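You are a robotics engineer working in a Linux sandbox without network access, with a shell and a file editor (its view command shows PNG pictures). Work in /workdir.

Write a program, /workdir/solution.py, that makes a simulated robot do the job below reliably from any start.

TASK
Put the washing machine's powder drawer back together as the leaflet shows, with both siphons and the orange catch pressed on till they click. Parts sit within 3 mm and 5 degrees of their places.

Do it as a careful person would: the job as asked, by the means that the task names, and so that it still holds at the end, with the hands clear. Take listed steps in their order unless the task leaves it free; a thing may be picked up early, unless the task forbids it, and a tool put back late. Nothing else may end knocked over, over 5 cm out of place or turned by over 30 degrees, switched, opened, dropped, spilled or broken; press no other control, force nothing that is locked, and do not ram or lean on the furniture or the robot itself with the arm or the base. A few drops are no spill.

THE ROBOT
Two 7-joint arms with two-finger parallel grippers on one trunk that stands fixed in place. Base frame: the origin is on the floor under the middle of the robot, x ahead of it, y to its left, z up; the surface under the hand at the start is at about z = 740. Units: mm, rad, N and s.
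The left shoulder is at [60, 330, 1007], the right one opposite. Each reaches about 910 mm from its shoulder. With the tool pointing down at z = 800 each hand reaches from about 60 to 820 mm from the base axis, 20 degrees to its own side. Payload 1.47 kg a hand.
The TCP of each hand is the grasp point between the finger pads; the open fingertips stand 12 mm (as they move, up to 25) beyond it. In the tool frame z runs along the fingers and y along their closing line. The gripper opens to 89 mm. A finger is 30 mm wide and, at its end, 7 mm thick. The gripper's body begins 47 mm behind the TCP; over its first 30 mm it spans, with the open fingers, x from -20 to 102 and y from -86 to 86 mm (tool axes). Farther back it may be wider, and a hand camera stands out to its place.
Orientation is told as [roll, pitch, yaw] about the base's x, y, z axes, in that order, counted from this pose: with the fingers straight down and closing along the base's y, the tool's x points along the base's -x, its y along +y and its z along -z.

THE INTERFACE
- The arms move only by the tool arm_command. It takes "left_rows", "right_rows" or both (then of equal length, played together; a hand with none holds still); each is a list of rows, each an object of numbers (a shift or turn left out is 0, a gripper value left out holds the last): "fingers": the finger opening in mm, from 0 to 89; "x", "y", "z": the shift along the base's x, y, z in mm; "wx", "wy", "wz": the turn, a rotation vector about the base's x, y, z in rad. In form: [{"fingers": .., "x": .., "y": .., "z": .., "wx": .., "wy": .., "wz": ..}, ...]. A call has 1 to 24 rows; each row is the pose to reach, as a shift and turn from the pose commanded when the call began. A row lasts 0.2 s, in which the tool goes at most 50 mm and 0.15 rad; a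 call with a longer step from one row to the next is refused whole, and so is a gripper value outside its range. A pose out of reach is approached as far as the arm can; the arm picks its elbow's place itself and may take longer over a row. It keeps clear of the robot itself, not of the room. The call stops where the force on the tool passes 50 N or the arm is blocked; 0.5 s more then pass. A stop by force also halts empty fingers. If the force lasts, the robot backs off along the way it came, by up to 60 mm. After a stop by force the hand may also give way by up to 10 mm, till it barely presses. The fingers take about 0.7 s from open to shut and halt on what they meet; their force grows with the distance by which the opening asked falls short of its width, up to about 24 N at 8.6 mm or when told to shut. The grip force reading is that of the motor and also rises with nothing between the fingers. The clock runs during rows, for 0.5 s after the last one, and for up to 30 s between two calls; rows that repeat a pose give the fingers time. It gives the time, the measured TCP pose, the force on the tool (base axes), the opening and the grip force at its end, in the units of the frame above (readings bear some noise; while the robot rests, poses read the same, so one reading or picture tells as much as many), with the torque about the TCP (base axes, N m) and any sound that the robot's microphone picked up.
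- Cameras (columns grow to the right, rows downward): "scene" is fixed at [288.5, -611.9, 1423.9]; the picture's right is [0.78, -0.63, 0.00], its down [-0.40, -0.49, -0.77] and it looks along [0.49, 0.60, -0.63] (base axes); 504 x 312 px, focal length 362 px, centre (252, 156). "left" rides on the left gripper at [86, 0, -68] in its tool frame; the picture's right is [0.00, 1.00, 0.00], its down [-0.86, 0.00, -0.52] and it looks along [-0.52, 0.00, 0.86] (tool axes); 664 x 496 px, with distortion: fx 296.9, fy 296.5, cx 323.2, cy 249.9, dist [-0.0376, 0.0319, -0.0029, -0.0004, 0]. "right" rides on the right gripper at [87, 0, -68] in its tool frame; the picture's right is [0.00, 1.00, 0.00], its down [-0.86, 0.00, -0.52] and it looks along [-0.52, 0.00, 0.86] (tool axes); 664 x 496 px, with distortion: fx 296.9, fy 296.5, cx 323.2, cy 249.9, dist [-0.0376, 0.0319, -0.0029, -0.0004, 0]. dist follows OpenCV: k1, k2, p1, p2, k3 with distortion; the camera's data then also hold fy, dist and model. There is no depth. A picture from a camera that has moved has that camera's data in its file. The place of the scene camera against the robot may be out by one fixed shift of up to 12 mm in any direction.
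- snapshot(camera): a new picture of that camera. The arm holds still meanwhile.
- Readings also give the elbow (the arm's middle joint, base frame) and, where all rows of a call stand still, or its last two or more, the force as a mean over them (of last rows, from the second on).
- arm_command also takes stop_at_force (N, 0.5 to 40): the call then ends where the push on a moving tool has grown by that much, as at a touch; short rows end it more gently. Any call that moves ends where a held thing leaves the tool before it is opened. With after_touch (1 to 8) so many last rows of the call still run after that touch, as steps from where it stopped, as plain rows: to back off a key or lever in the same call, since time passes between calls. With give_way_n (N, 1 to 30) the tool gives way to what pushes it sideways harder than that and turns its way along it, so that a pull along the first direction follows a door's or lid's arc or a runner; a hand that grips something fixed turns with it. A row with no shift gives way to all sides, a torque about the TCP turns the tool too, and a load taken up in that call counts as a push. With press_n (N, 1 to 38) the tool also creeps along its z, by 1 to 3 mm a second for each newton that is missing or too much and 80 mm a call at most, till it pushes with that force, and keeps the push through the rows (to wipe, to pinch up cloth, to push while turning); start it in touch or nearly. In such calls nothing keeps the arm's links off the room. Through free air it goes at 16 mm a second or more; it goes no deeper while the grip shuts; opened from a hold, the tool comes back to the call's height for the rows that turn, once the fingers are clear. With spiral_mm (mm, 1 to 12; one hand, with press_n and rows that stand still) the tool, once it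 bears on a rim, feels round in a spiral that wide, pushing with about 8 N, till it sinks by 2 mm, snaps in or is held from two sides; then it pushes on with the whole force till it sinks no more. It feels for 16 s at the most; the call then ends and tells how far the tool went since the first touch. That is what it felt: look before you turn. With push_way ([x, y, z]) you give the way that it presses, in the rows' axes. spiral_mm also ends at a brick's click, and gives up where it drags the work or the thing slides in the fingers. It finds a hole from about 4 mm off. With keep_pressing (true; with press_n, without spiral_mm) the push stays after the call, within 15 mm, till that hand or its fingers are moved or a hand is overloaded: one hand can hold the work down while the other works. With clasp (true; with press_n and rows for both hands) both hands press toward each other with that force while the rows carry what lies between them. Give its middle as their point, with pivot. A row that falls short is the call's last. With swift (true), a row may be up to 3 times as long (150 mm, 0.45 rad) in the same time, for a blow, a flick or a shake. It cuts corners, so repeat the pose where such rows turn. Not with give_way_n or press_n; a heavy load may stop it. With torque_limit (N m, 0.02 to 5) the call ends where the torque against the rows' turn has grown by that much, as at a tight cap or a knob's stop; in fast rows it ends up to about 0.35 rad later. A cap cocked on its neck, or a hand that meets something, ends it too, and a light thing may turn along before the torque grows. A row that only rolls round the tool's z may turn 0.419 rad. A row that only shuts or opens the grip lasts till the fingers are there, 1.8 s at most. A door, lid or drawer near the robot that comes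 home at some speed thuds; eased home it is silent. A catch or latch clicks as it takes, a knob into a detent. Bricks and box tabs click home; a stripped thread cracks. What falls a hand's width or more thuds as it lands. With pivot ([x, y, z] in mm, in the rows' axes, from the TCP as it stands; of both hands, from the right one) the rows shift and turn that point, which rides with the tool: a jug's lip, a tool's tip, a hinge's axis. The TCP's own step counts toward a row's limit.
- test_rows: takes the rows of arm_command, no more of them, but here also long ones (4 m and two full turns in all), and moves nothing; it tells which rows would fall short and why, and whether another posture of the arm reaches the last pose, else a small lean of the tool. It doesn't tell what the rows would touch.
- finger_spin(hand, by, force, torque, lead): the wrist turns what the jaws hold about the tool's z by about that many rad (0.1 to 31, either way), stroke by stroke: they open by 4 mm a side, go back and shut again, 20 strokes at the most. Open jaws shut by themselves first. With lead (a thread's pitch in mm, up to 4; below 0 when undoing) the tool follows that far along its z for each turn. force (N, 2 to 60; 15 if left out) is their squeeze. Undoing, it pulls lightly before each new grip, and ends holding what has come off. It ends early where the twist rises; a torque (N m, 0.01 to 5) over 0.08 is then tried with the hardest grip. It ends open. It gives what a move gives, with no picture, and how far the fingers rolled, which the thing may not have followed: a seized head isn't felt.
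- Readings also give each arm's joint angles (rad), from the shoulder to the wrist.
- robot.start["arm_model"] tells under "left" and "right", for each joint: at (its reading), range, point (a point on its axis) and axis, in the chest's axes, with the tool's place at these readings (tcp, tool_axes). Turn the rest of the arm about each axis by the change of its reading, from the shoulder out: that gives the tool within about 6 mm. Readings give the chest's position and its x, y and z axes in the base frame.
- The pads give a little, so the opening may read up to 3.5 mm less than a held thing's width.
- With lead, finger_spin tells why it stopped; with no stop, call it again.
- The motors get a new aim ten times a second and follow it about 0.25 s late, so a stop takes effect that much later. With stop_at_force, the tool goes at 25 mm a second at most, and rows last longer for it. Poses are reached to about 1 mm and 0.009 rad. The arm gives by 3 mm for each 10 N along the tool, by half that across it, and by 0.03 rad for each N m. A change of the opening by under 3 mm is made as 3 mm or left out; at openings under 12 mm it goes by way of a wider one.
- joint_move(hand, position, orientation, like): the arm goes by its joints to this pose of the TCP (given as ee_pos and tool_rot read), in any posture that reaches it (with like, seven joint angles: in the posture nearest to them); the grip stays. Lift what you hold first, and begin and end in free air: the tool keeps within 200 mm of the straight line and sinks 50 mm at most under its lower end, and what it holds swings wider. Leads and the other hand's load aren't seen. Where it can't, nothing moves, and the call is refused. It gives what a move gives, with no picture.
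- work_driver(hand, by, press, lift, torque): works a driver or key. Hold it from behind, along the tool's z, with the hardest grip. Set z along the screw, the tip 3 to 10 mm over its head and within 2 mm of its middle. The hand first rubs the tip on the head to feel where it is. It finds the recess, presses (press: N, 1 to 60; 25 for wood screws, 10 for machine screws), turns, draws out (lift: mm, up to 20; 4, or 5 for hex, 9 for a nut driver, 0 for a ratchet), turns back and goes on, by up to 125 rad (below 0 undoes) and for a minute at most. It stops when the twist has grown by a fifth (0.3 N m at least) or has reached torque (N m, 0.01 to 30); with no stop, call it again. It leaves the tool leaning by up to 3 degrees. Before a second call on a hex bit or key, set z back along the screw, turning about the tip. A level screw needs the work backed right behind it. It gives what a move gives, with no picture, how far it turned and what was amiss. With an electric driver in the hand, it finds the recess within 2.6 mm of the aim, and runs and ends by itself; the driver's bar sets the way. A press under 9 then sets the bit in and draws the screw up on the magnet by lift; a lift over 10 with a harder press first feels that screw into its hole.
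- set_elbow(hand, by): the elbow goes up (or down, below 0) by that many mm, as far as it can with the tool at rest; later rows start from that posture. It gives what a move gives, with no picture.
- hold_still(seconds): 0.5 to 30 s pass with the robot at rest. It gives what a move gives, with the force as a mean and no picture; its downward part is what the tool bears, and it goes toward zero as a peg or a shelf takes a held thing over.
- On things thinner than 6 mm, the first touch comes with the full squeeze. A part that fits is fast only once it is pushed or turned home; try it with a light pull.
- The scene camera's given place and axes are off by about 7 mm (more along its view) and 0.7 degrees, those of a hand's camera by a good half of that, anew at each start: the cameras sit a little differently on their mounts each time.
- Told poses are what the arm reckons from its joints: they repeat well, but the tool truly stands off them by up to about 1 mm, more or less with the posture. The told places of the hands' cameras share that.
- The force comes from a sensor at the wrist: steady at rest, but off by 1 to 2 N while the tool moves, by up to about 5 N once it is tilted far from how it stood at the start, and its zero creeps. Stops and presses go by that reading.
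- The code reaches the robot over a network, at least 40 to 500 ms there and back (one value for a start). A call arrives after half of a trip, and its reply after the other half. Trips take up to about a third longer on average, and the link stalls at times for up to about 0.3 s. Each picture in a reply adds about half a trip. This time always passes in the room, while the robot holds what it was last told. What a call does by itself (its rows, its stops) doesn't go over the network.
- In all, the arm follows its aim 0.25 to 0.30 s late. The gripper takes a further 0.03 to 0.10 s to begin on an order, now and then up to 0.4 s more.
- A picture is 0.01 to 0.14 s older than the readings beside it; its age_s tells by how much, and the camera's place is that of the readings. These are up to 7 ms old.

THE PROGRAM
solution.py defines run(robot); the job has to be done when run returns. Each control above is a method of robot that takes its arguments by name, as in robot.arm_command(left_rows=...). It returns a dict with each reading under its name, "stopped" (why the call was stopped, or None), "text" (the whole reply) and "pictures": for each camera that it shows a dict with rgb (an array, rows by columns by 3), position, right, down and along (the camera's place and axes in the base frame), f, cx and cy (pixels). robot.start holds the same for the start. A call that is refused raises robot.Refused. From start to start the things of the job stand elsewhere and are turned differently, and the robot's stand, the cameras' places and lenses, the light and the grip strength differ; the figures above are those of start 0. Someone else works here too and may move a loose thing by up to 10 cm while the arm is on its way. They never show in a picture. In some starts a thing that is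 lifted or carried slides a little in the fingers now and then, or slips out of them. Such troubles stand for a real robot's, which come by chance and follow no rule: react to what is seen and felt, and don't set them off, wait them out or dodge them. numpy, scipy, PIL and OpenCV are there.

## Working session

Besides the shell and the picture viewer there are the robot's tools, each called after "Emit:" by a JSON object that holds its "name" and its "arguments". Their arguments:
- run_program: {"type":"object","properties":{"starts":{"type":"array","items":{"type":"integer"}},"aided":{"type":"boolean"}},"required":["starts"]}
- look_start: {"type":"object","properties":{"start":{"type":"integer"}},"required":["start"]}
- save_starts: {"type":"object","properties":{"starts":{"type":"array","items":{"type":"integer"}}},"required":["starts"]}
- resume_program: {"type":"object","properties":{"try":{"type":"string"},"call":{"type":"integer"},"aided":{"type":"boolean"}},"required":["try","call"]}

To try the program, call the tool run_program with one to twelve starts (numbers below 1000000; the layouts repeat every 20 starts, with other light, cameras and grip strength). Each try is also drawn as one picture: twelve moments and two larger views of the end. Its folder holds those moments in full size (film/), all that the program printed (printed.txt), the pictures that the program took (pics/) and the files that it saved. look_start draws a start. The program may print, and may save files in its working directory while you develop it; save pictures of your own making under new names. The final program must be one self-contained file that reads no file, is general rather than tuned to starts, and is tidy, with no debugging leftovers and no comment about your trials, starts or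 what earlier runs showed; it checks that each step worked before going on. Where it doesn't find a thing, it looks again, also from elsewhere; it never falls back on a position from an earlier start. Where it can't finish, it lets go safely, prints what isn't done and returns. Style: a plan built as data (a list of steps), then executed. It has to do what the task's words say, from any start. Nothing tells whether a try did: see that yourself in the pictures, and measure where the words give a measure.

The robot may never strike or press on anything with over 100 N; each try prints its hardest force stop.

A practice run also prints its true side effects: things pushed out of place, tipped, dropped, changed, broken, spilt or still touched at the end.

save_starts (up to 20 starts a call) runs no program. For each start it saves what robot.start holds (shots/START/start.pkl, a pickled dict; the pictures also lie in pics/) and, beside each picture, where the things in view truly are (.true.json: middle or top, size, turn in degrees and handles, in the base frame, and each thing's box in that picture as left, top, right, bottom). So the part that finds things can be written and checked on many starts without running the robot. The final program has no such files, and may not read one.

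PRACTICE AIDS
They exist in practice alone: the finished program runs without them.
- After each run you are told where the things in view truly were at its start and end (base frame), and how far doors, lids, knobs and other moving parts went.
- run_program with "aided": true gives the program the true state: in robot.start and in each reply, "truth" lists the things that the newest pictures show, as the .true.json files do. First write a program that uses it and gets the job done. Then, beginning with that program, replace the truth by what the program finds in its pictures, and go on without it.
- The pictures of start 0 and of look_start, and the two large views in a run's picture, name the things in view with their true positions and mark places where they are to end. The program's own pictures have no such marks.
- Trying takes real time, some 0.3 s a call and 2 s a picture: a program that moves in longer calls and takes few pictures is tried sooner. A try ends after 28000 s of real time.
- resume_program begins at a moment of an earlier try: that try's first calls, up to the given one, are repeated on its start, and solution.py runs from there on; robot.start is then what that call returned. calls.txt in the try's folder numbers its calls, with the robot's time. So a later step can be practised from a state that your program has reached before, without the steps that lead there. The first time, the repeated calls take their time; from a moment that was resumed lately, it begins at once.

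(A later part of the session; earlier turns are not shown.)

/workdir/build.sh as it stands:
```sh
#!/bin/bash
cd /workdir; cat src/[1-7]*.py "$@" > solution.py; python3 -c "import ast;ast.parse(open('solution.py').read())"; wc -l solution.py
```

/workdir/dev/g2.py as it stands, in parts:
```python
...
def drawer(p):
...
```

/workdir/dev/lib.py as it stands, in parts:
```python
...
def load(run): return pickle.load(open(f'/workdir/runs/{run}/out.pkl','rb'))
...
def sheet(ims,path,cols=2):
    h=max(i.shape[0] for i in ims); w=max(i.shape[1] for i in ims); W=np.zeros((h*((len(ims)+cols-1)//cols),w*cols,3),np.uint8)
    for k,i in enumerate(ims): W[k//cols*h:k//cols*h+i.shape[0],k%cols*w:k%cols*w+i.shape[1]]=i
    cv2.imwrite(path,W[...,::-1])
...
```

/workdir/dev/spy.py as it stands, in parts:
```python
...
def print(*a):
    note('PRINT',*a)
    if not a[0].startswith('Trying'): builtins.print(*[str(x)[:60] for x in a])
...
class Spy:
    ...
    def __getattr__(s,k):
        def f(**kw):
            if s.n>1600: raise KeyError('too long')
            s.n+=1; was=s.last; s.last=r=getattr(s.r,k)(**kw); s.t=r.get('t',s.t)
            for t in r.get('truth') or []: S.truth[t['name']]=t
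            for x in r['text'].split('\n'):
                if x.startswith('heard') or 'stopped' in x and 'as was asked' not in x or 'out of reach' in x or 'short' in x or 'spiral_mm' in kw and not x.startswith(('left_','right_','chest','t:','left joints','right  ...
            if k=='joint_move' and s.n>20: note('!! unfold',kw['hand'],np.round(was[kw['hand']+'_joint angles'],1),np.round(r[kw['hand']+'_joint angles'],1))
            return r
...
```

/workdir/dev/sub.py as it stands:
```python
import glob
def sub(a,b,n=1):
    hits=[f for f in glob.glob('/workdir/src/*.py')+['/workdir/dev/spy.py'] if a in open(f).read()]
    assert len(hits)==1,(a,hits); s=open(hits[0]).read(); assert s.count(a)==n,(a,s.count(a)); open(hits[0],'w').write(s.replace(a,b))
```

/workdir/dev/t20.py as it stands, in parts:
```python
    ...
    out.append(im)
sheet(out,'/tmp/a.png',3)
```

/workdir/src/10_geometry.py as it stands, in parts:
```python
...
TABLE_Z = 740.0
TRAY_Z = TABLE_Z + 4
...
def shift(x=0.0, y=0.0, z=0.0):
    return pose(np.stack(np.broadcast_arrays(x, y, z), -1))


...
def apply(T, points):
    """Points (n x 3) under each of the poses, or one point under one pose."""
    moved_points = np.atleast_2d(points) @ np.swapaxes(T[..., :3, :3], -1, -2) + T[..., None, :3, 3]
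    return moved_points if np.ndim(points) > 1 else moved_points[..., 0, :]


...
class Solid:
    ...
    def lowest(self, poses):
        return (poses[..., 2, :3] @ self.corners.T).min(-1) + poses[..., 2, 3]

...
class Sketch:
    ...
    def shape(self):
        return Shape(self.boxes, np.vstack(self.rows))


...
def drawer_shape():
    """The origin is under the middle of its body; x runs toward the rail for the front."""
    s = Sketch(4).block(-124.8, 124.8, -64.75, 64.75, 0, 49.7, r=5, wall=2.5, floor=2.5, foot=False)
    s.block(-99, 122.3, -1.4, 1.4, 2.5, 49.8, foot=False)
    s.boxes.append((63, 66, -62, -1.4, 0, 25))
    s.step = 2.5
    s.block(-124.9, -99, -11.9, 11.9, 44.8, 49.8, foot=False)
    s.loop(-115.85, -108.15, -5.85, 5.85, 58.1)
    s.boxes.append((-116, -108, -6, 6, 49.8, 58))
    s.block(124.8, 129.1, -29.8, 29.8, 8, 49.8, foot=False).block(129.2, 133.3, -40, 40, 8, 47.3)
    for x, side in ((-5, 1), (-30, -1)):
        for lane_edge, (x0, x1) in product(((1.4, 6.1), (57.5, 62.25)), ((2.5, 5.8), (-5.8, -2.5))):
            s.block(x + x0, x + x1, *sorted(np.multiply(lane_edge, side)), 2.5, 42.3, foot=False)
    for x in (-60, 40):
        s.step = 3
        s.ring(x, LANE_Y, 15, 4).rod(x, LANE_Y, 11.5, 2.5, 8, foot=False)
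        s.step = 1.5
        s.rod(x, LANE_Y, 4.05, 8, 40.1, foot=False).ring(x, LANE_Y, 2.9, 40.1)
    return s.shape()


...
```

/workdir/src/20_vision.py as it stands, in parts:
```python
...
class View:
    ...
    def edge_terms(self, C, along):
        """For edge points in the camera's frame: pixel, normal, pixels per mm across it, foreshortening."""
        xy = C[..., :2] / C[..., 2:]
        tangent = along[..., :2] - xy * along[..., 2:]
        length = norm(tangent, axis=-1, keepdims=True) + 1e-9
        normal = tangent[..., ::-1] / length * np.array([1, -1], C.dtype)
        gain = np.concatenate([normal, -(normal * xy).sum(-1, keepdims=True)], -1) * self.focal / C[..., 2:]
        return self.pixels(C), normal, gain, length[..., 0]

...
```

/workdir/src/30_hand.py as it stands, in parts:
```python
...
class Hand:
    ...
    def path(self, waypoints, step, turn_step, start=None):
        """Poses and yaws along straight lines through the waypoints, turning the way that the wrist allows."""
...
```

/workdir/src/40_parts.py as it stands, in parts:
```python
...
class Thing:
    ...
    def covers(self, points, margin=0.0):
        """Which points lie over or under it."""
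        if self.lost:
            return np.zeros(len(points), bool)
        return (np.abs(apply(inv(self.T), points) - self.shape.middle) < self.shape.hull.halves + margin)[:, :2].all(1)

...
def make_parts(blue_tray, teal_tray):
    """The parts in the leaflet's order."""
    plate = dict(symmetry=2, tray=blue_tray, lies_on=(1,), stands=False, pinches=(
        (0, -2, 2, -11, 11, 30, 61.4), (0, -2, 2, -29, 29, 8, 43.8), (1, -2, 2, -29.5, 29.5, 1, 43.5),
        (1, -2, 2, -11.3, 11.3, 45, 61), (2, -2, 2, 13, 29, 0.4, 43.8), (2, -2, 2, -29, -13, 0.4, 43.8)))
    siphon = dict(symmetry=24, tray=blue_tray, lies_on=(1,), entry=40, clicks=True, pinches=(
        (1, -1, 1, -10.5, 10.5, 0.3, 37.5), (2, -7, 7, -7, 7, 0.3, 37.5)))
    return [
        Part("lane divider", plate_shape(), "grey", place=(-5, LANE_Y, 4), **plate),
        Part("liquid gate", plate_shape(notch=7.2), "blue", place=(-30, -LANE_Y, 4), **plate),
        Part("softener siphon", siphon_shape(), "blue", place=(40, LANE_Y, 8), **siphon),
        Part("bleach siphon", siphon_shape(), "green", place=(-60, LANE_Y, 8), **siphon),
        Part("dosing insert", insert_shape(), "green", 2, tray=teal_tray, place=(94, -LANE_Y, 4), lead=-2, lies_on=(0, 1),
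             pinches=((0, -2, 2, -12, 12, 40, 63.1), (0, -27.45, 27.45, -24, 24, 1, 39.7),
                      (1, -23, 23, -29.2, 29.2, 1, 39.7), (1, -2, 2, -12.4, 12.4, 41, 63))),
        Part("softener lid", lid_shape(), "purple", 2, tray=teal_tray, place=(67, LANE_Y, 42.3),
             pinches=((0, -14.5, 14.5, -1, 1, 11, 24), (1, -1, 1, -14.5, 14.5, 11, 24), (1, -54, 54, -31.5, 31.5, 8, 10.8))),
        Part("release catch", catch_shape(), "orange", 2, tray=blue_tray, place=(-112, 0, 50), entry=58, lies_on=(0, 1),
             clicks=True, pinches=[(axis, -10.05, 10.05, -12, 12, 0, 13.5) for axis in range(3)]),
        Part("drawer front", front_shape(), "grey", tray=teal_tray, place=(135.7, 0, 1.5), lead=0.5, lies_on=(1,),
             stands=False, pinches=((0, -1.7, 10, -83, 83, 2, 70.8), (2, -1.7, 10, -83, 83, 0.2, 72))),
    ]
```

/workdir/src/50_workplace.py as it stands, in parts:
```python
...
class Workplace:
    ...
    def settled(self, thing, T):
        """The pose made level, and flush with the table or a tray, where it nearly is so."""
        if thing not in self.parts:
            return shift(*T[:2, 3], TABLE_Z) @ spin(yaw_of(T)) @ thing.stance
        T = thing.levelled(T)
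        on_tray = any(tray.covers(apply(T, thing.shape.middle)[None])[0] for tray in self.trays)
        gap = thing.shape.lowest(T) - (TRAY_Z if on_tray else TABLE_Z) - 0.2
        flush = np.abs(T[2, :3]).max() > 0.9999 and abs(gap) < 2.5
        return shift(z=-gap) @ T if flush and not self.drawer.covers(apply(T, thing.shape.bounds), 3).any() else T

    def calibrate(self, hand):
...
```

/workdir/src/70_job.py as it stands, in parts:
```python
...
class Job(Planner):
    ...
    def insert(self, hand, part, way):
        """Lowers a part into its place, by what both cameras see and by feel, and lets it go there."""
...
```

Emit:
{"name": "run_program", "arguments": {"starts": [109,110,111,112,113,114]}}

```text
start 109: the program ran to its end; ended at 871 s after 400 calls; force stops 0; side effects: none; picture: runs/021_start109/film.png
truly, at the start (base frame, mm): powder drawer middle [568.0, -19.0, 769.0], turned 69.0 degrees; liquid gate middle [655.0, 408.0, 775.0], turned -87.0 degrees; lane divider middle [659.0, 339.0, 775.0], turned -87.0 degrees; dosing insert middle [542.0, -265.0, 776.0], turned -91.0 degrees; softener lid middle [647.0, -277.0, 756.0], turned -91.0 degrees; drawer front middle [595.0, -376.0, 780.0], turned -91.0 degrees; softener siphon middle [663.0, 269.0, 763.0], turned -87.0 degrees; bleach siphon middle [556.0, 393.0, 763.0], turned -87.0 degrees; release catch middle [531.0, 346.0, 751.0], turned 14.0 degrees; blue parts tray middle [614.0, 336.0, 749.0], turned -87.0 degrees; teal parts tray middle [596.0, -311.0, 746.0], turned -91.0 degrees
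truly, at the end (base frame, mm): powder drawer middle [515.0, 11.0, 769.0], turned -89.0 degrees; liquid gate middle [482.0, 44.0, 775.0], turned -89.0 degrees; lane divider middle [546.0, 20.0, 775.0], turned -89.0 degrees; dosing insert middle [484.0, -80.0, 776.0], turned -89.0 degrees; softener lid middle [548.0, -51.0, 795.0], turned -89.0 degrees; drawer front middle [516.0, -121.0, 778.0], turned -89.0 degrees; softener siphon middle [547.0, -25.0, 767.0], turned -100.0 degrees; teal parts tray middle [596.0, -311.0, 746.0], turned -91.0 degrees
The drawer is back together.

start 110: the program ran to its end; ended at 988 s after 378 calls; force stops 0; side effects: none; picture: runs/021_start110/film.png
truly, at the start (base frame, mm): powder drawer middle [648.0, -152.0, 769.0], turned 107.0 degrees; liquid gate middle [710.0, 231.0, 775.0], turned -94.0 degrees; lane divider middle [705.0, 161.0, 775.0], turned -94.0 degrees; dosing insert middle [594.0, -407.0, 776.0], turned -91.0 degrees; softener lid middle [698.0, -419.0, 756.0], turned -91.0 degrees; drawer front middle [646.0, -518.0, 780.0], turned -91.0 degrees; softener siphon middle [701.0, 91.0, 763.0], turned -94.0 degrees; bleach siphon middle [610.0, 228.0, 763.0], turned -94.0 degrees; release catch middle [580.0, 124.0, 751.0], turned 138.0 degrees
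truly, at the end (base frame, mm): powder drawer middle [557.0, -140.0, 769.0], turned -90.0 degrees; liquid gate middle [525.0, -106.0, 775.0], turned -91.0 degrees; lane divider middle [588.0, -132.0, 775.0], turned -91.0 degrees; dosing insert middle [525.0, -230.0, 776.0], turned -90.0 degrees; softener lid middle [588.0, -203.0, 795.0], turned 90.0 degrees; drawer front middle [557.0, -272.0, 778.0], turned -91.0 degrees; softener siphon middle [589.0, -176.0, 767.0], turned -74.0 degrees; teal parts tray middle [648.0, -453.0, 746.0], turned -91.0 degrees; blue parts tray middle [660.0, 164.0, 749.0], turned -94.0 degrees
The drawer is back together.

start 111: the program ran to its end; ended at 927 s after 377 calls; force stops 0; side effects: none; picture: runs/021_start111/film.png
truly, at the start (base frame, mm): powder drawer middle [688.0, -44.0, 769.0], turned -103.0 degrees; liquid gate middle [756.0, 354.0, 775.0], turned -91.0 degrees; lane divider middle [755.0, 284.0, 775.0], turned -91.0 degrees; dosing insert middle [642.0, -318.0, 776.0], turned -84.0 degrees; softener lid middle [748.0, -317.0, 756.0], turned -84.0 degrees; drawer front middle [708.0, -422.0, 780.0], turned -84.0 degrees; softener siphon middle [754.0, 214.0, 763.0], turned -91.0 degrees; bleach siphon middle [656.0, 346.0, 763.0], turned -91.0 degrees; release catch middle [654.0, 246.0, 751.0], turned -91.0 degrees; blue parts tray middle [710.0, 285.0, 749.0], turned -91.0 degrees
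truly, at the end (base frame, mm): powder drawer middle [586.0, -21.0, 769.0], turned -89.0 degrees; liquid gate middle [554.0, 13.0, 775.0], turned -89.0 degrees; lane divider middle [617.0, -12.0, 775.0], turned -89.0 degrees; dosing insert middle [555.0, -111.0, 776.0], turned -90.0 degrees; softener lid middle [618.0, -84.0, 795.0], turned -90.0 degrees; drawer front middle [587.0, -152.0, 778.0], turned -90.0 degrees; softener siphon middle [618.0, -56.0, 767.0], turned -81.0 degrees; teal parts tray middle [701.0, -357.0, 746.0], turned -84.0 degrees
solution.py:410: RuntimeWarning: divide by zero encountered in divide
  xy = C[..., :2] / C[..., 2:]
solution.py:413: RuntimeWarning: invalid value encountered in divide
  normal = tangent[..., ::-1] / length * np.array([1, -1], C.dtype)
solution.py:572: RuntimeWarning: invalid value encountered in cast
  bearing = np.round(np.arctan2(normal[..., 1], normal[..., 0]) * 8 / np.pi).astype(int) % 8
Trying to fit the softener lid: the softener lid slipped out of the right hand
The drawer is back together.

start 112: the program ran to its end; ended at 4927 s after 1588 calls; force stops 0; side effects: none; picture: runs/021_start112/film.png
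truly, at the start (base frame, mm): powder drawer middle [517.0, 27.0, 769.0], turned 143.0 degrees; liquid gate middle [660.0, 390.0, 775.0], turned -90.0 degrees; lane divider middle [660.0, 320.0, 775.0], turned -90.0 degrees; dosing insert middle [540.0, -245.0, 776.0], turned -90.0 degrees; softener lid middle [645.0, -255.0, 756.0], turned -90.0 degrees; drawer front middle [595.0, -355.0, 780.0], turned -90.0 degrees; softener siphon middle [660.0, 250.0, 763.0], turned -90.0 degrees; bleach siphon middle [560.0, 380.0, 763.0], turned -90.0 degrees; release catch middle [523.0, 323.0, 751.0], turned 9.0 degrees; blue parts tray middle [615.0, 320.0, 749.0], turned -90.0 degrees
truly, at the end (base frame, mm): powder drawer middle [527.0, 9.0, 769.0], turned -92.0 degrees; liquid gate middle [497.0, 83.0, 746.0], turned -95.0 degrees; lane divider middle [559.0, 17.0, 775.0], turned -92.0 degrees; dosing insert middle [541.0, -260.0, 776.0], turned -93.0 degrees; softener lid middle [645.0, -274.0, 756.0], turned -92.0 degrees; drawer front middle [591.0, -373.0, 780.0], turned -92.0 degrees; softener siphon middle [660.0, 250.0, 763.0], turned -90.0 degrees; release catch middle [523.0, 323.0, 751.0], turned 9.0 degrees; teal parts tray middle [594.0, -308.0, 746.0], turned -93.0 degrees; blue parts tray middle [615.0, 320.0, 749.0], turned -90.0 degrees
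Trying to fit the liquid gate: the liquid gate slipped out of the left hand
Trying to fit the liquid gate: the liquid gate slipped out of the right hand
Trying to fit the liquid gate: the powder drawer has been moved
Trying to fit the liquid gate: the liquid gate does not go into its place
Trying to fit the liquid gate: the liquid gate does not go into its place
Trying to fit the liquid gate: the liquid gate does not go into its place
Trying to fit the liquid gate: the liquid gate does not go into its place
Trying to fit the liquid gate: the liquid gate does not go into its place
Trying to fit the liquid gate: the liquid gate does not go into its place
Trying to fit the liquid gate: the liquid gate does not go into its place
Trying to fit the liquid gate: the liquid gate does not go into its place
Trying to fit the liquid gate: the liquid gate does not go into its place
Trying to fit the liquid gate: the liquid gate does not go into its place
Trying to fit the liquid gate: the liquid gate does not go into its place
Not done: fit the liquid gate; fit the softener siphon; fit the bleach siphon; fit the dosing insert; fit the softener lid; fit the release catch; fit the drawer front; check the whole drawer; take the hands clear

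start 113: the program ran to its end; ended at 872 s after 401 calls; force stops 0; side effects: none; picture: runs/021_start113/film.png
truly, at the start (base frame, mm): powder drawer middle [618.0, -173.0, 769.0], turned -69.0 degrees; liquid gate middle [700.0, 277.0, 775.0], turned -81.0 degrees; lane divider middle [710.0, 207.0, 775.0], turned -81.0 degrees; dosing insert middle [594.0, -419.0, 776.0], turned -91.0 degrees; softener lid middle [699.0, -431.0, 756.0], turned -91.0 degrees; drawer front middle [647.0, -530.0, 780.0], turned -91.0 degrees; softener siphon middle [721.0, 138.0, 763.0], turned -81.0 degrees; bleach siphon middle [603.0, 252.0, 763.0], turned -81.0 degrees; release catch middle [578.0, 172.0, 751.0], turned -133.0 degrees
truly, at the end (base frame, mm): powder drawer middle [561.0, -118.0, 769.0], turned -90.0 degrees; liquid gate middle [529.0, -84.0, 775.0], turned -90.0 degrees; lane divider middle [592.0, -109.0, 775.0], turned -90.0 degrees; dosing insert middle [530.0, -207.0, 776.0], turned -90.0 degrees; softener lid middle [593.0, -180.0, 795.0], turned 90.0 degrees; drawer front middle [562.0, -249.0, 778.0], turned -90.0 degrees; softener siphon middle [593.0, -153.0, 767.0], turned -66.0 degrees; bleach siphon middle [593.0, -53.0, 767.0], turned -84.0 degrees; release catch middle [561.0, -2.0, 797.0], turned -90.0 degrees; teal parts tray middle [649.0, -465.0, 746.0], turned -91.0 degrees; blue parts tray middle [666.0, 201.0, 749.0], turned -81.0 degrees
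Trying to fit the bleach siphon: the bleach siphon has moved
The drawer is back together.

start 114: the program ran to its end; ended at 790 s after 357 calls; force stops 0; side effects: none; picture: runs/021_start114/film.png
truly, at the start (base frame, mm): powder drawer middle [628.0, 30.0, 769.0], turned -33.0 degrees; liquid gate middle [711.0, 395.0, 775.0], turned -95.0 degrees; lane divider middle [705.0, 325.0, 775.0], turned -95.0 degrees; dosing insert middle [596.0, -219.0, 776.0], turned -103.0 degrees; softener lid middle [696.0, -253.0, 756.0], turned -103.0 degrees; drawer front middle [624.0, -339.0, 780.0], turned -103.0 degrees; softener siphon middle [698.0, 255.0, 763.0], turned -95.0 degrees; bleach siphon middle [611.0, 394.0, 763.0], turned -95.0 degrees; release catch middle [611.0, 345.0, 751.0], turned 61.0 degrees; blue parts tray middle [660.0, 329.0, 749.0], turned -95.0 degrees
truly, at the end (base frame, mm): powder drawer middle [435.0, 41.0, 769.0], turned -90.0 degrees; liquid gate middle [403.0, 76.0, 775.0], turned -90.0 degrees; lane divider middle [466.0, 51.0, 775.0], turned -90.0 degrees; dosing insert middle [403.0, -47.0, 776.0], turned -90.0 degrees; softener lid middle [467.0, -21.0, 795.0], turned -90.0 degrees; drawer front middle [435.0, -90.0, 778.0], turned -90.0 degrees; softener siphon middle [467.0, 6.0, 767.0], turned -110.0 degrees; bleach siphon middle [466.0, 106.0, 767.0], turned -106.0 degrees; release catch middle [435.0, 158.0, 797.0], turned 90.0 degrees; teal parts tray middle [639.0, -276.0, 746.0], turned -103.0 degrees; blue parts tray middle [660.0, 329.0, 749.0], turned -95.0 degrees
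The drawer is back together.
```

View /workdir/runs/021_start112/film.png

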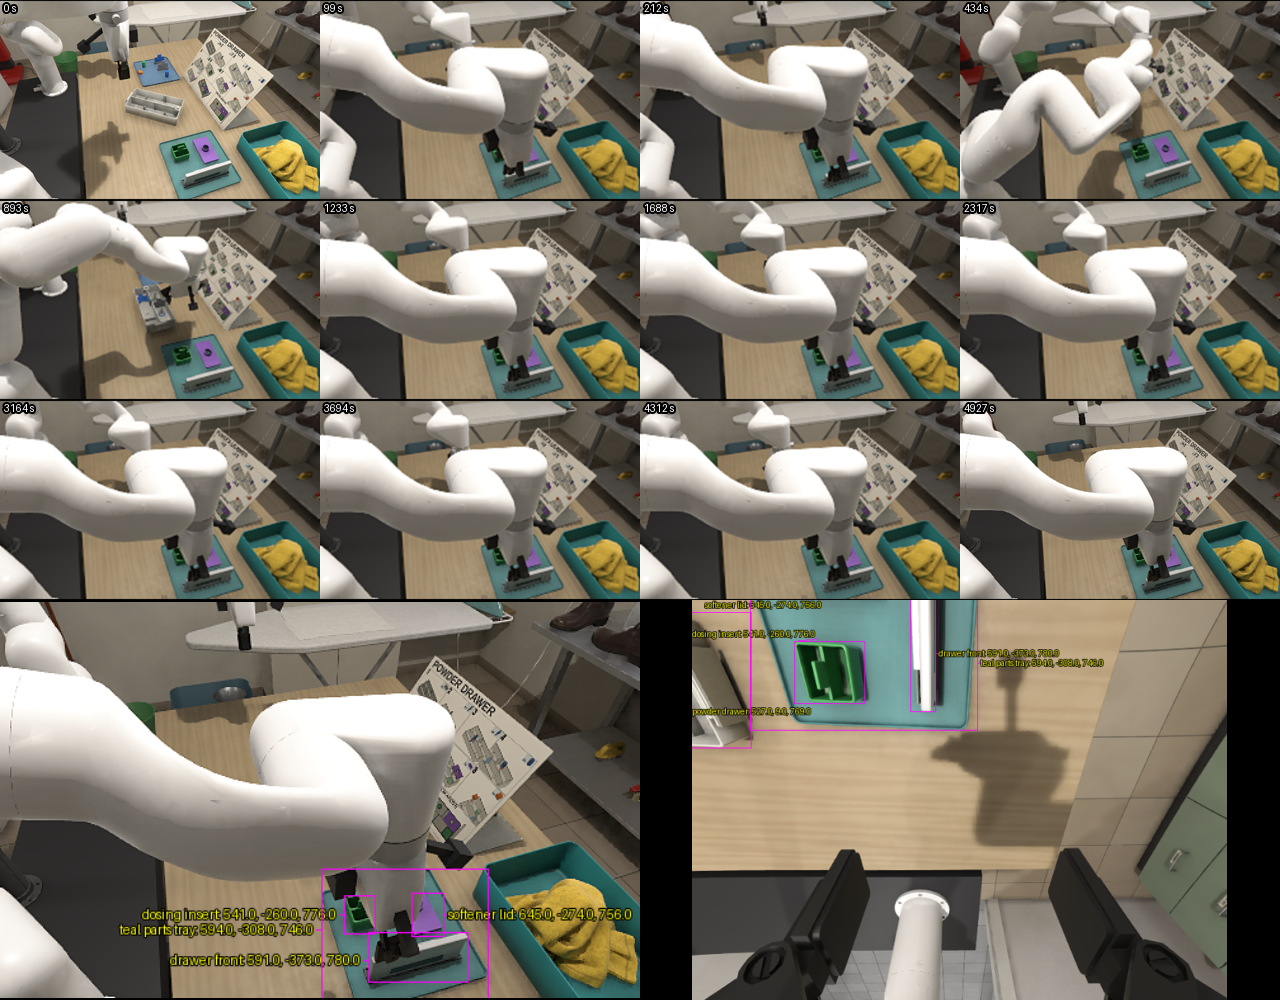

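```bash
cd /workdir && ls runs/021_start112/pics | wc -l && ls runs/021_start112/pics | sed -n '1,6p;$p' && awk '{print $4}' runs/021_start112/calls.txt | sort | uniq -c; cat runs/021_start112/printed.txt | tail -5 | cut -c1-200
```

```text
854
000_left.json
000_left.png
000_right.json
000_right.png
000_scene.json
000_scene.png
999_left.png
   1145 arm_command
      5 joint_move
    424 snapshot
     14 test_rows
Trying to fit the liquid gate: the liquid gate does not go into its place
Trying to fit the liquid gate: the liquid gate does not go into its place
Trying to fit the liquid gate: the liquid gate does not go into its place
Trying to fit the liquid gate: the liquid gate does not go into its place
Not done: fit the liquid gate; fit the softener siphon; fit the bleach siphon; fit the dosing insert; fit the softener lid; fit the release catch; fit the drawer front; check the whole drawer; take th
```

```bash
cd /workdir && ls runs/021_start112/pics/*.png | sed -n '40,44p'; python - <<'E'
import sys; sys.path.insert(0,'dev')
from lib import *
fs=sorted(glob.glob('runs/021_start112/pics/*.png'),key=lambda f:int(f.split('/')[-1].split('_')[0]))
ims=[]
for f in fs[42:102:3]+fs[130:200:18]:
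    im=cv2.resize(cv2.imread(f)[...,::-1],None,fx=.5,fy=.5,interpolation=cv2.INTER_AREA); cv2.putText(im,f.split('/')[-1][:-4],(3,14),0,.5,(255,0,0),2); ims.append(im)
sheet(ims,'/tmp/a.png',6)
E
```

```text
runs/021_start112/pics/1035_left.png
runs/021_start112/pics/1041_left.png
runs/021_start112/pics/1044_left.png
runs/021_start112/pics/1046_left.png
runs/021_start112/pics/1052_left.png
```

View /tmp/a.png

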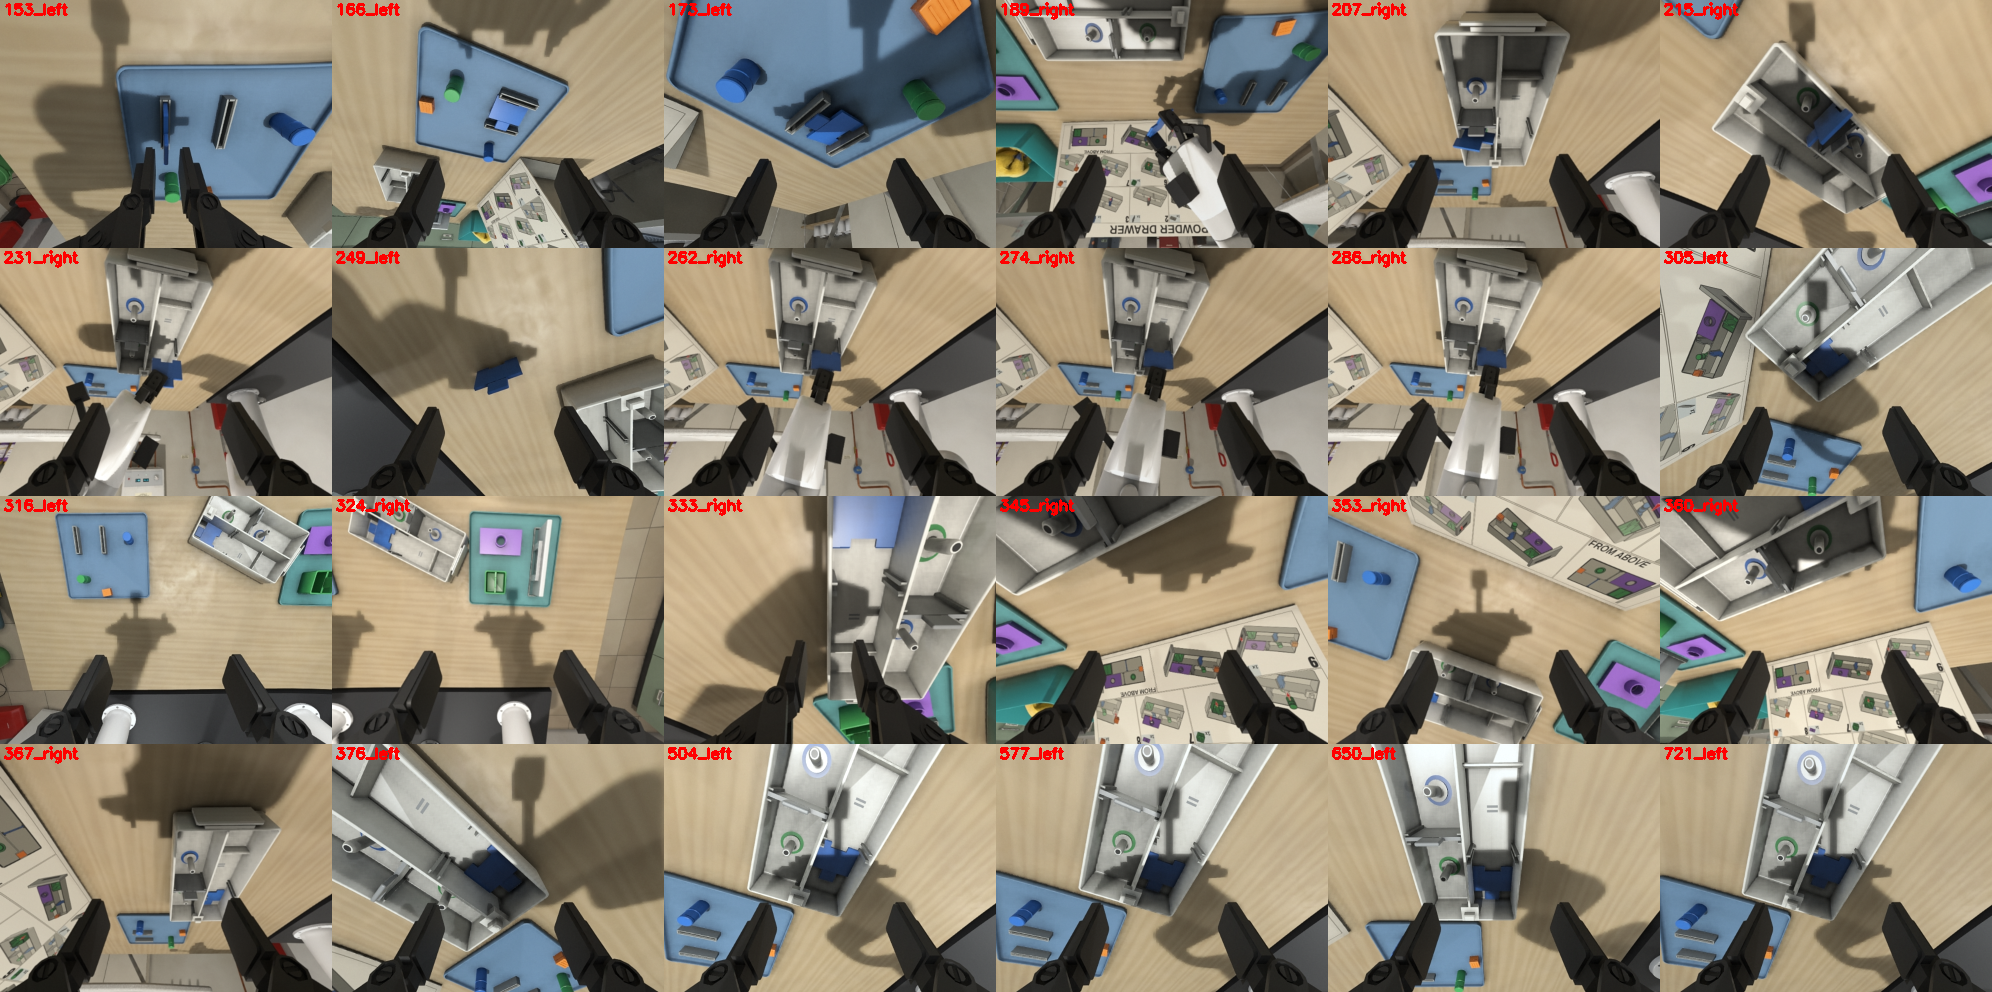

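```bash
cd /workdir && sed -n '252,306p' runs/021_start112/calls.txt | awk '{printf "%s:%s%s ",$1,$2,($4=="snapshot"?"*":"")}'; python - <<'E'
import sys; sys.path.insert(0,'dev')
from lib import *
fs=sorted(glob.glob('runs/021_start112/pics/*.png'),key=lambda f:int(f.split('/')[-1].split('_')[0]))
ims=[]
for f in fs:
  n=int(f.split('/')[-1].split('_')[0])
  if 250<n<303:
    im=cv2.imread(f)[...,::-1][100:440,162:502]; im=(255*(im/255)**.7).astype(np.uint8).copy(); cv2.putText(im,f.split('/')[-1][:-4],(3,14),0,.5,(255,0,0),2); ims.append(im)
print(len(ims)); sheet(ims[:18],'/tmp/a.png',6)
E
```

```text
252:721.5 253:724.0 254:724.4 255:728.2 256:733.8 257:735.2 258:736.5 259:738.3 260:741.1 261:741.4* 262:746.9 263:747.2* 264:751.6 265:755.9 266:756.3* 267:759.8 268:761.3 269:766.1 270:767.4 271:767.7* 272:770.1 273:770.4* 274:772.6 275:772.9* 276:775.2 277:777.1 278:778.4 279:778.7* 280:781.0 281:781.4* 282:783.9 283:784.2* 284:786.4 285:797.8 286:801.5 287:801.8* 288:805.5 289:806.9 290:811.2 291:812.6 292:814.7 293:818.0 294:818.4* 295:823.9 296:824.3* 297:829.1 298:833.6 299:833.9* 300:839.8 301:840.2* 302:845.0 303:849.4 304:849.8* 305:854.6 306:854.9* 11
```

View /tmp/a.png

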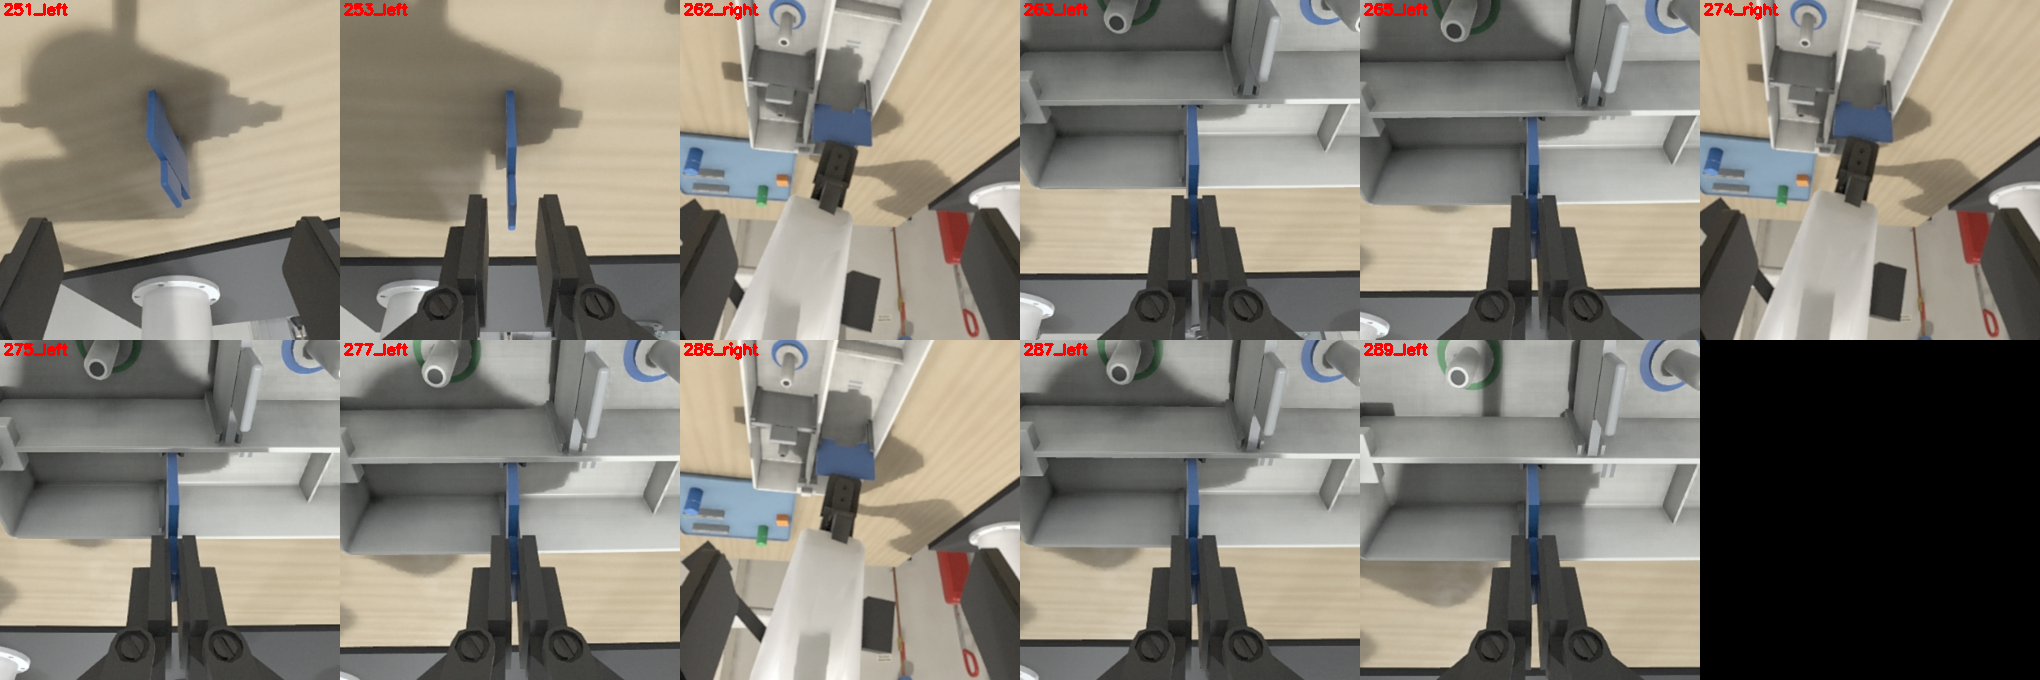

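```bash
cd /workdir && sed -i 's/if s.n>1600/if s.n>LIMIT/; s/^LOG=\[\]/LIMIT=480; LOG=[]/' dev/spy.py && ./build.sh dev/spy.py && cd dev && python - <<'E'
from sub import sub
sub("r=5, wall=2.5, floor=2.5, foot=False)","r=5, wall=2.5, floor=3.7, foot=False)")
sub("(2, -2, 2, -29, -13, 0.4, 43.8)))","(2, -2, 2, -29, -13, 0.4, 43.8),\n        (2, -2, 2, -2, 2, 0.4, 61.4)))")
sub('''        on_tray = any(tray.covers(apply(T, thing.shape.middle)[None])[0] for tray in self.trays)
        gap = thing.shape.lowest(T) - (TRAY_Z if on_tray else TABLE_Z) - 0.2
        flush = np.abs(T[2, :3]).max() > 0.9999 and abs(gap) < 2.5
        return shift(z=-gap) @ T if flush and not self.drawer.covers(apply(T, thing.shape.bounds), 3).any() else T
''','''        on_floor = any(under.covers(apply(T, [thing.shape.middle]))[0] for under in (self.drawer, *self.trays))
        on_table = not self.drawer.covers(apply(T, thing.shape.points), 3).any()
        gap = thing.shape.lowest(T) - (TRAY_Z if on_floor else TABLE_Z) - 0.2
        return shift(z=-gap) @ T if np.abs(T[2, :3]).max() > 0.9999 and abs(gap) < 2.5 and (on_floor or on_table) else T
''')
sub('and flush with the table or a tray, where','and flush with the table or the floor under it, where')
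sub("        xy = C[..., :2] / C[..., 2:]\n","        depth = np.maximum(C[..., 2:], 1.0)\n        xy = C[..., :2] / depth\n")
sub("* self.focal / C[..., 2:]\n","* self.focal / depth\n")
E
```

```text
1952 solution.py
```

Emit:
{"name": "run_program", "arguments": {"starts": [112], "aided": true}}

```text
start 112: the program ran to its end; ended at 1254 s after 482 calls; force stops 0; side effects: none; picture: runs/022_start112/film.png
truly, at the start (base frame, mm): powder drawer middle [517.0, 27.0, 769.0], turned 143.0 degrees; liquid gate middle [660.0, 390.0, 775.0], turned -90.0 degrees; lane divider middle [660.0, 320.0, 775.0], turned -90.0 degrees; dosing insert middle [540.0, -245.0, 776.0], turned -90.0 degrees; softener lid middle [645.0, -255.0, 756.0], turned -90.0 degrees; drawer front middle [595.0, -355.0, 780.0], turned -90.0 degrees; softener siphon middle [660.0, 250.0, 763.0], turned -90.0 degrees; bleach siphon middle [560.0, 380.0, 763.0], turned -90.0 degrees; release catch middle [523.0, 323.0, 751.0], turned 9.0 degrees; blue parts tray middle [615.0, 320.0, 749.0], turned -90.0 degrees
truly, at the end (base frame, mm): powder drawer middle [505.0, 17.0, 769.0], turned -90.0 degrees; liquid gate middle [473.0, 50.0, 775.0], turned -90.0 degrees; lane divider middle [537.0, 25.0, 775.0], turned -90.0 degrees; dosing insert middle [474.0, -73.0, 776.0], turned -90.0 degrees; softener lid middle [537.0, -46.0, 795.0], turned -90.0 degrees; drawer front middle [597.0, -304.0, 780.0], turned -90.0 degrees; bleach siphon middle [537.0, 81.0, 767.0], turned 36.0 degrees; release catch middle [505.0, 133.0, 797.0], turned -90.0 degrees; teal parts tray middle [595.0, -290.0, 746.0], turned -90.0 degrees; blue parts tray middle [615.0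, 320.0, 749.0], turned -90.0 degrees; yellow t-shirt middle [883.0, -405.0, 776.0], its own corners (two of the hem, then the upper outer ends) [[804.0, -410.0, 745.0], [876.0, -402.0, 745.0], [933.0, -504.0, 745.0], [828.0, -329.0, 745.0]], the middle of its top edge [967.0, -428.0, 749.0], 21% lying open; small washing tub middle [880.0, -415.0, 785.0], turned -90.0 degrees; drawer leaflet middle [854.0, 25.0, 873.0], turned -88.0 degrees
CRASH KeyError('too long')
```

```bash
cd /workdir && sed 's/^ *//; s/Trying to //' runs/022_start112/log.txt | cut -c1-170 | awk '/install\(liquid/{w=1} w' | head -90
```

```text
install(liquid gate) #115
examine(liquid gate) #115
accept liquid gate 0.71/362 [659 391 775] lean 0 yaw -90 | err [-1  1  0] 0 -90
take(left, liquid gate, grip(w4/20 tip[ 0.  0. 27.] z[ 0. -0. -1.] c15)) #120
insert(left, liquid gate, <insert 20 grip(w4/20 tip[ 0.  0. 27.] z[ 0. -0. -1.] c15) at [468.  51. 744.]>) #126
drawer by right 0.68/1101 [ 1.1  0.3 -0.3] [0.  0.  0.5]
drawer by left 0.70/953 [-0.6 -0.6  0.3] [-0.  -0.1 -0.5]
regauge True ['0.77/292', '0.77/292'] [-0.1  0.   3.1] [ 0. -0.  0.]
drawer by left 0.69/945 [-0.  -0.2 -0.2] [-0.  -0.1 -0. ]
lower True [-0.3  0.6  0.5] [ 0.1  0.  -0.3]
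examine(liquid gate) #141
accept liquid gate 0.68/344 [469  50 775] lean 0 yaw -91 | err [1 0 0] 0 -91
in_place True [-0.   0.6  0.5] [-0.  -0.  -0.6]
install(softener siphon) #147
examine(softener siphon) #147
accept softener siphon 0.78/236 [660 251 763] lean 0 yaw 1 | err [0 1 0] 0 -90
take(left, softener siphon, grip(w21/37 tip[ 0. -0. 21.] z[-0.  0. -1.] c18)) #151
insert(left, softener siphon, <insert 24 grip(w21/37 tip[ 0. -0. 21.] z[-0.  0. -1.] c18) at [531. -20. 748.]>) #157
!! 158 stopped in row 14 (left hand): the held thing left the tool; the commanded pose is now the measured one
PRINT fit the softener siphon: the softener siphon slipped out of the left hand
install(softener siphon) #158
accept softener siphon 0.94/353 [677 115 750] lean 90 yaw -129 | err [ 0  0 -1] 90 -107
examine(softener siphon) #165
accept softener siphon 0.75/388 [676 115 750] lean 90 yaw -129 | err [-1  0 -1] 90 -107
take(left, softener siphon, grip(w21/37 tip[-2.  6.  1.] z[-0.26  0.97  0.  ] c55)) #171
hand_over(left, softener siphon, <hand_over 178 grip(w21/37 tip[-2.  6.  1.] z[-0.26  0.97  0.  ] c55) at [660. 133. 825.] next grip(w21/37 tip[-0.  0. 25.] z[ 0. -0. -1.
regauge True ['0.80/177', '0.79/176'] [ 0.6 -1.3 -0.8] [-0. -0. -0.]
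take(right, softener siphon, grip(w21/37 tip[-0.  0. 25.] z[ 0. -0. -1.] c18)) #184
insert(right, softener siphon, <insert 23 grip(w21/37 tip[-0.  0. 25.] z[ 0. -0. -1.] c18) at [532. -20. 748.]>) #195
drawer by left 0.68/1230 [-0.1  0.3  0.6] [ 0.1 -0.2  0.2]
drawer by right 0.68/1075 [ 1.  -0.5 -0.8] [ 0.  -0.2  0.3]
regauge True ['0.72/120', '0.72/119'] [-0.1 -0.6 -0.4] [-0.  0.  0.]
drawer by right 0.66/942 [0.2 0.2 0. ] [ 0.  -0.2  0. ]
lower True [0.2 0.7 0.9] [  0.5  -0.1 -45. ]
examine(softener siphon) #210
accept softener siphon 0.54/279 [532 -20 769] lean 0 yaw -90 | err [0 0 1] 0 -62
in_place True [-0.6 -0.9  1.6] [ 0.  -0.  -0.4]
press(softener siphon) #217
!! 220 heard: snap
examine(softener siphon) #221
accept softener siphon 0.54/276 [535 -19 768] lean 0 yaw -90 | err [ 1 -1  1] 0 -62
in_place True [0.4 0.8 1.3] [-0.   0.   0.2]
install(bleach siphon) #227
examine(bleach siphon) #227
accept bleach siphon 0.67/234 [559 380 763] lean 0 yaw -142 | err [-1  0  0] 0 -90
take(left, bleach siphon, grip(w21/37 tip[-0.  0. 21.] z[ 0. -0. -1.] c17)) #232
insert(left, bleach siphon, <insert 21 grip(w21/37 tip[-0.  0. 21.] z[ 0. -0. -1.] c17) at [535.  81. 748.]>) #238
!! 240 stopped in row 10 (left hand): the held thing left the tool; the commanded pose is now the measured one
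PRINT fit the bleach siphon: the bleach siphon slipped out of the left hand
install(bleach siphon) #240
accept bleach siphon 0.89/377 [607 117 750] lean 90 yaw 165 | err [ 0 -1 -1] 90 75
examine(bleach siphon) #247
accept bleach siphon 0.92/348 [607 118 750] lean 90 yaw 165 | err [ 0  0 -1] 90 75
take(left, bleach siphon, grip(w21/37 tip[6. 0. 1.] z[1. 0. 0.] c36)) #254
hand_over(left, bleach siphon, <hand_over 158 grip(w21/37 tip[6. 0. 1.] z[1. 0. 0.] c36) at [665. 132. 825.] next grip(w21/37 tip[-0.  0. 25.] z[ 0. -0. -1.] c18)>) #260
!! 263 stopped in row 7 (left hand): the held thing left the tool; the commanded pose is now the measured one
PRINT fit the bleach siphon: the bleach siphon slipped out of the left hand
install(bleach siphon) #263
accept bleach siphon 0.91/391 [703 121 749] lean 88 yaw -71 | err [ 0  1 -2] 90 -34
examine(bleach siphon) #271
accept bleach siphon 0.84/398 [703 121 749] lean 89 yaw -71 | err [ 0  1 -2] 90 -34
take(left, bleach siphon, grip(w21/37 tip[-2.  2. 21.] z[ 0.61 -0.61 -0.5 ] c76)) #279
set_down(left, bleach siphon, <set_down 205 grip(w21/37 tip[-2.  2. 21.] z[ 0.61 -0.61 -0.5 ] c76) at [680. 100. 740.]>) #286
examine(bleach siphon) #292
accept bleach siphon 0.74/415 [681 101 759] lean 0 yaw -29 | err [0 0 0] 0 6
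take(left, bleach siphon, grip(w21/37 tip[-0.  0. 21.] z[ 0. -0. -1.] c19)) #302
insert(left, bleach siphon, <insert 24 grip(w21/37 tip[-0.  0. 21.] z[ 0. -0. -1.] c19) at [534.  82. 748.]>) #308
drawer by right 0.69/1215 [ 1.6  0.7 -1.2] [0.  0.  0.6]
drawer by left 0.73/894 [-1.6 -1.3  0.7] [-0.2  0.1 -0.5]
regauge True ['0.67/136', '0.69/135'] [1.2 0.  0.3] [-0. -0. -0.]
drawer by left 0.73/745 [-0.2 -0.1  0.3] [-0.1  0.   0. ]
lower True [-0.1  0.4  1. ] [-0.4 -0.  90.3]
examine(bleach siphon) #322
accept bleach siphon 0.77/280 [534  82 767] lean 0 yaw -89 | err [ 0  0 -1] 0 35
in_place True [0.2 0.3 0.5] [0.  0.  1.4]
press(bleach siphon) #329
!! 332 heard: snap
examine(bleach siphon) #333
accept bleach siphon 0.77/257 [536  80 766] lean 0 yaw -89 | err [ 0  0 -1] 0 36
in_place True [ 0.1  0.  -0.6] [-0.   0.   1.3]
install(dosing insert) #339
examine(dosing insert) #339
accept dosing insert 0.62/722 [ 540 -245  775] lean 0 yaw -89 | err [ 0  0 -1] 0 -90
take(right, dosing insert, grip(w4/20 tip[ 0. -0. 46.] z[ 0. -0. -1.] c17)) #344
insert(right, dosing insert, <insert 21 grip(w4/20 tip[ 0. -0. 46.] z[ 0. -0. -1.] c17) at [471. -74. 744.]>) #350
!! 352 stopped in row 13 (right hand): the held thing left the tool; the commanded pose is now the measured one
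PRINT fit the dosing insert: the dosing insert slipped out of the right hand
install(dosing insert) #352
accept dosing insert 0.62/734 [480 -74 791] lean 57 yaw -88 | err [ 1 -1  0] 57 -90
examine(dosing insert) #359
```

```bash
cd /workdir && python - <<'E'
import glob,json,numpy as np
fs=sorted(glob.glob('runs/021_start112/pics/*.json'),key=lambda f:int(f.split('/')[-1].split('_')[0]))[3:]
calls=[l.split() for l in open('runs/021_start112/calls.txt')]; snaps=[c for c in calls if c[3]=='snapshot']
m={c[0]:f for c,f in zip(snaps,fs)}
for c in calls:
    if 200<int(c[0])<275:
        if c[0] in m: j=json.load(open(m[c[0]])); print(f"\n{c[0]}:{c[1]} PIC",m[c[0]].split('/')[-1][:-5],np.round(j['position']),end=' ')
        else: print(f"{c[0]}:{c[1]}{c[3][0] if c[3][0]!='a' else ''}",end=' ')
E
```

```text
201:531.6 202:531.9t 203:535.0 204:538.6j 205:543.3 
206:543.6 PIC 245_left [360. 134. 928.] 207:547.3 208:550.5 
209:550.9 PIC 249_left [394. 299. 928.] 210:555.1 
211:555.5 PIC 251_left [479. 171. 897.] 212:562.4 
213:562.7 PIC 253_left [479. 219. 876.] 214:566.3 215:567.8 216:570.0 217:571.1 218:576.4 219:576.8t 220:580.6 
221:580.9 PIC 262_right [ 518. -192.  976.] 
222:581.6 PIC 263_left [577.  52. 899.] 223:583.6 
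224:583.9 PIC 265_left [572.  52. 892.] 225:585.7 226:588.2 227:589.6 228:591.4 229:608.9 230:626.0 231:628.6 
232:628.9 PIC 274_right [ 518. -192.  976.] 
233:629.7 PIC 275_left [573.  52. 897.] 234:631.7 
235:632.0 PIC 277_left [567.  53. 894.] 236:633.6 237:636.0 238:637.5 239:639.2 240:656.7 241:673.7 242:676.2 
243:676.5 PIC 286_right [ 518. -192.  976.] 
244:677.2 PIC 287_left [567.  55. 898.] 245:679.3 
246:679.7 PIC 289_left [558.  53. 900.] 247:681.4 248:683.8 249:685.3 250:686.9 251:704.4 252:721.5 253:724.0 254:724.4t 255:728.2 256:733.8 257:735.2 258:736.5 259:738.3 260:741.1 
261:741.4 PIC 305_left [699. -40. 958.] 262:746.9 
263:747.2 PIC 307_left [698. 119. 959.] 264:751.6 265:755.9 
266:756.3 PIC 310_left [547. -10. 926.] 267:759.8 268:761.3 269:766.1j 270:767.4 
271:767.7 PIC 316_left [ 540.  159. 1186.] 272:770.1 
273:770.4 PIC 318_left [ 721.  159. 1186.] 274:772.6 
```

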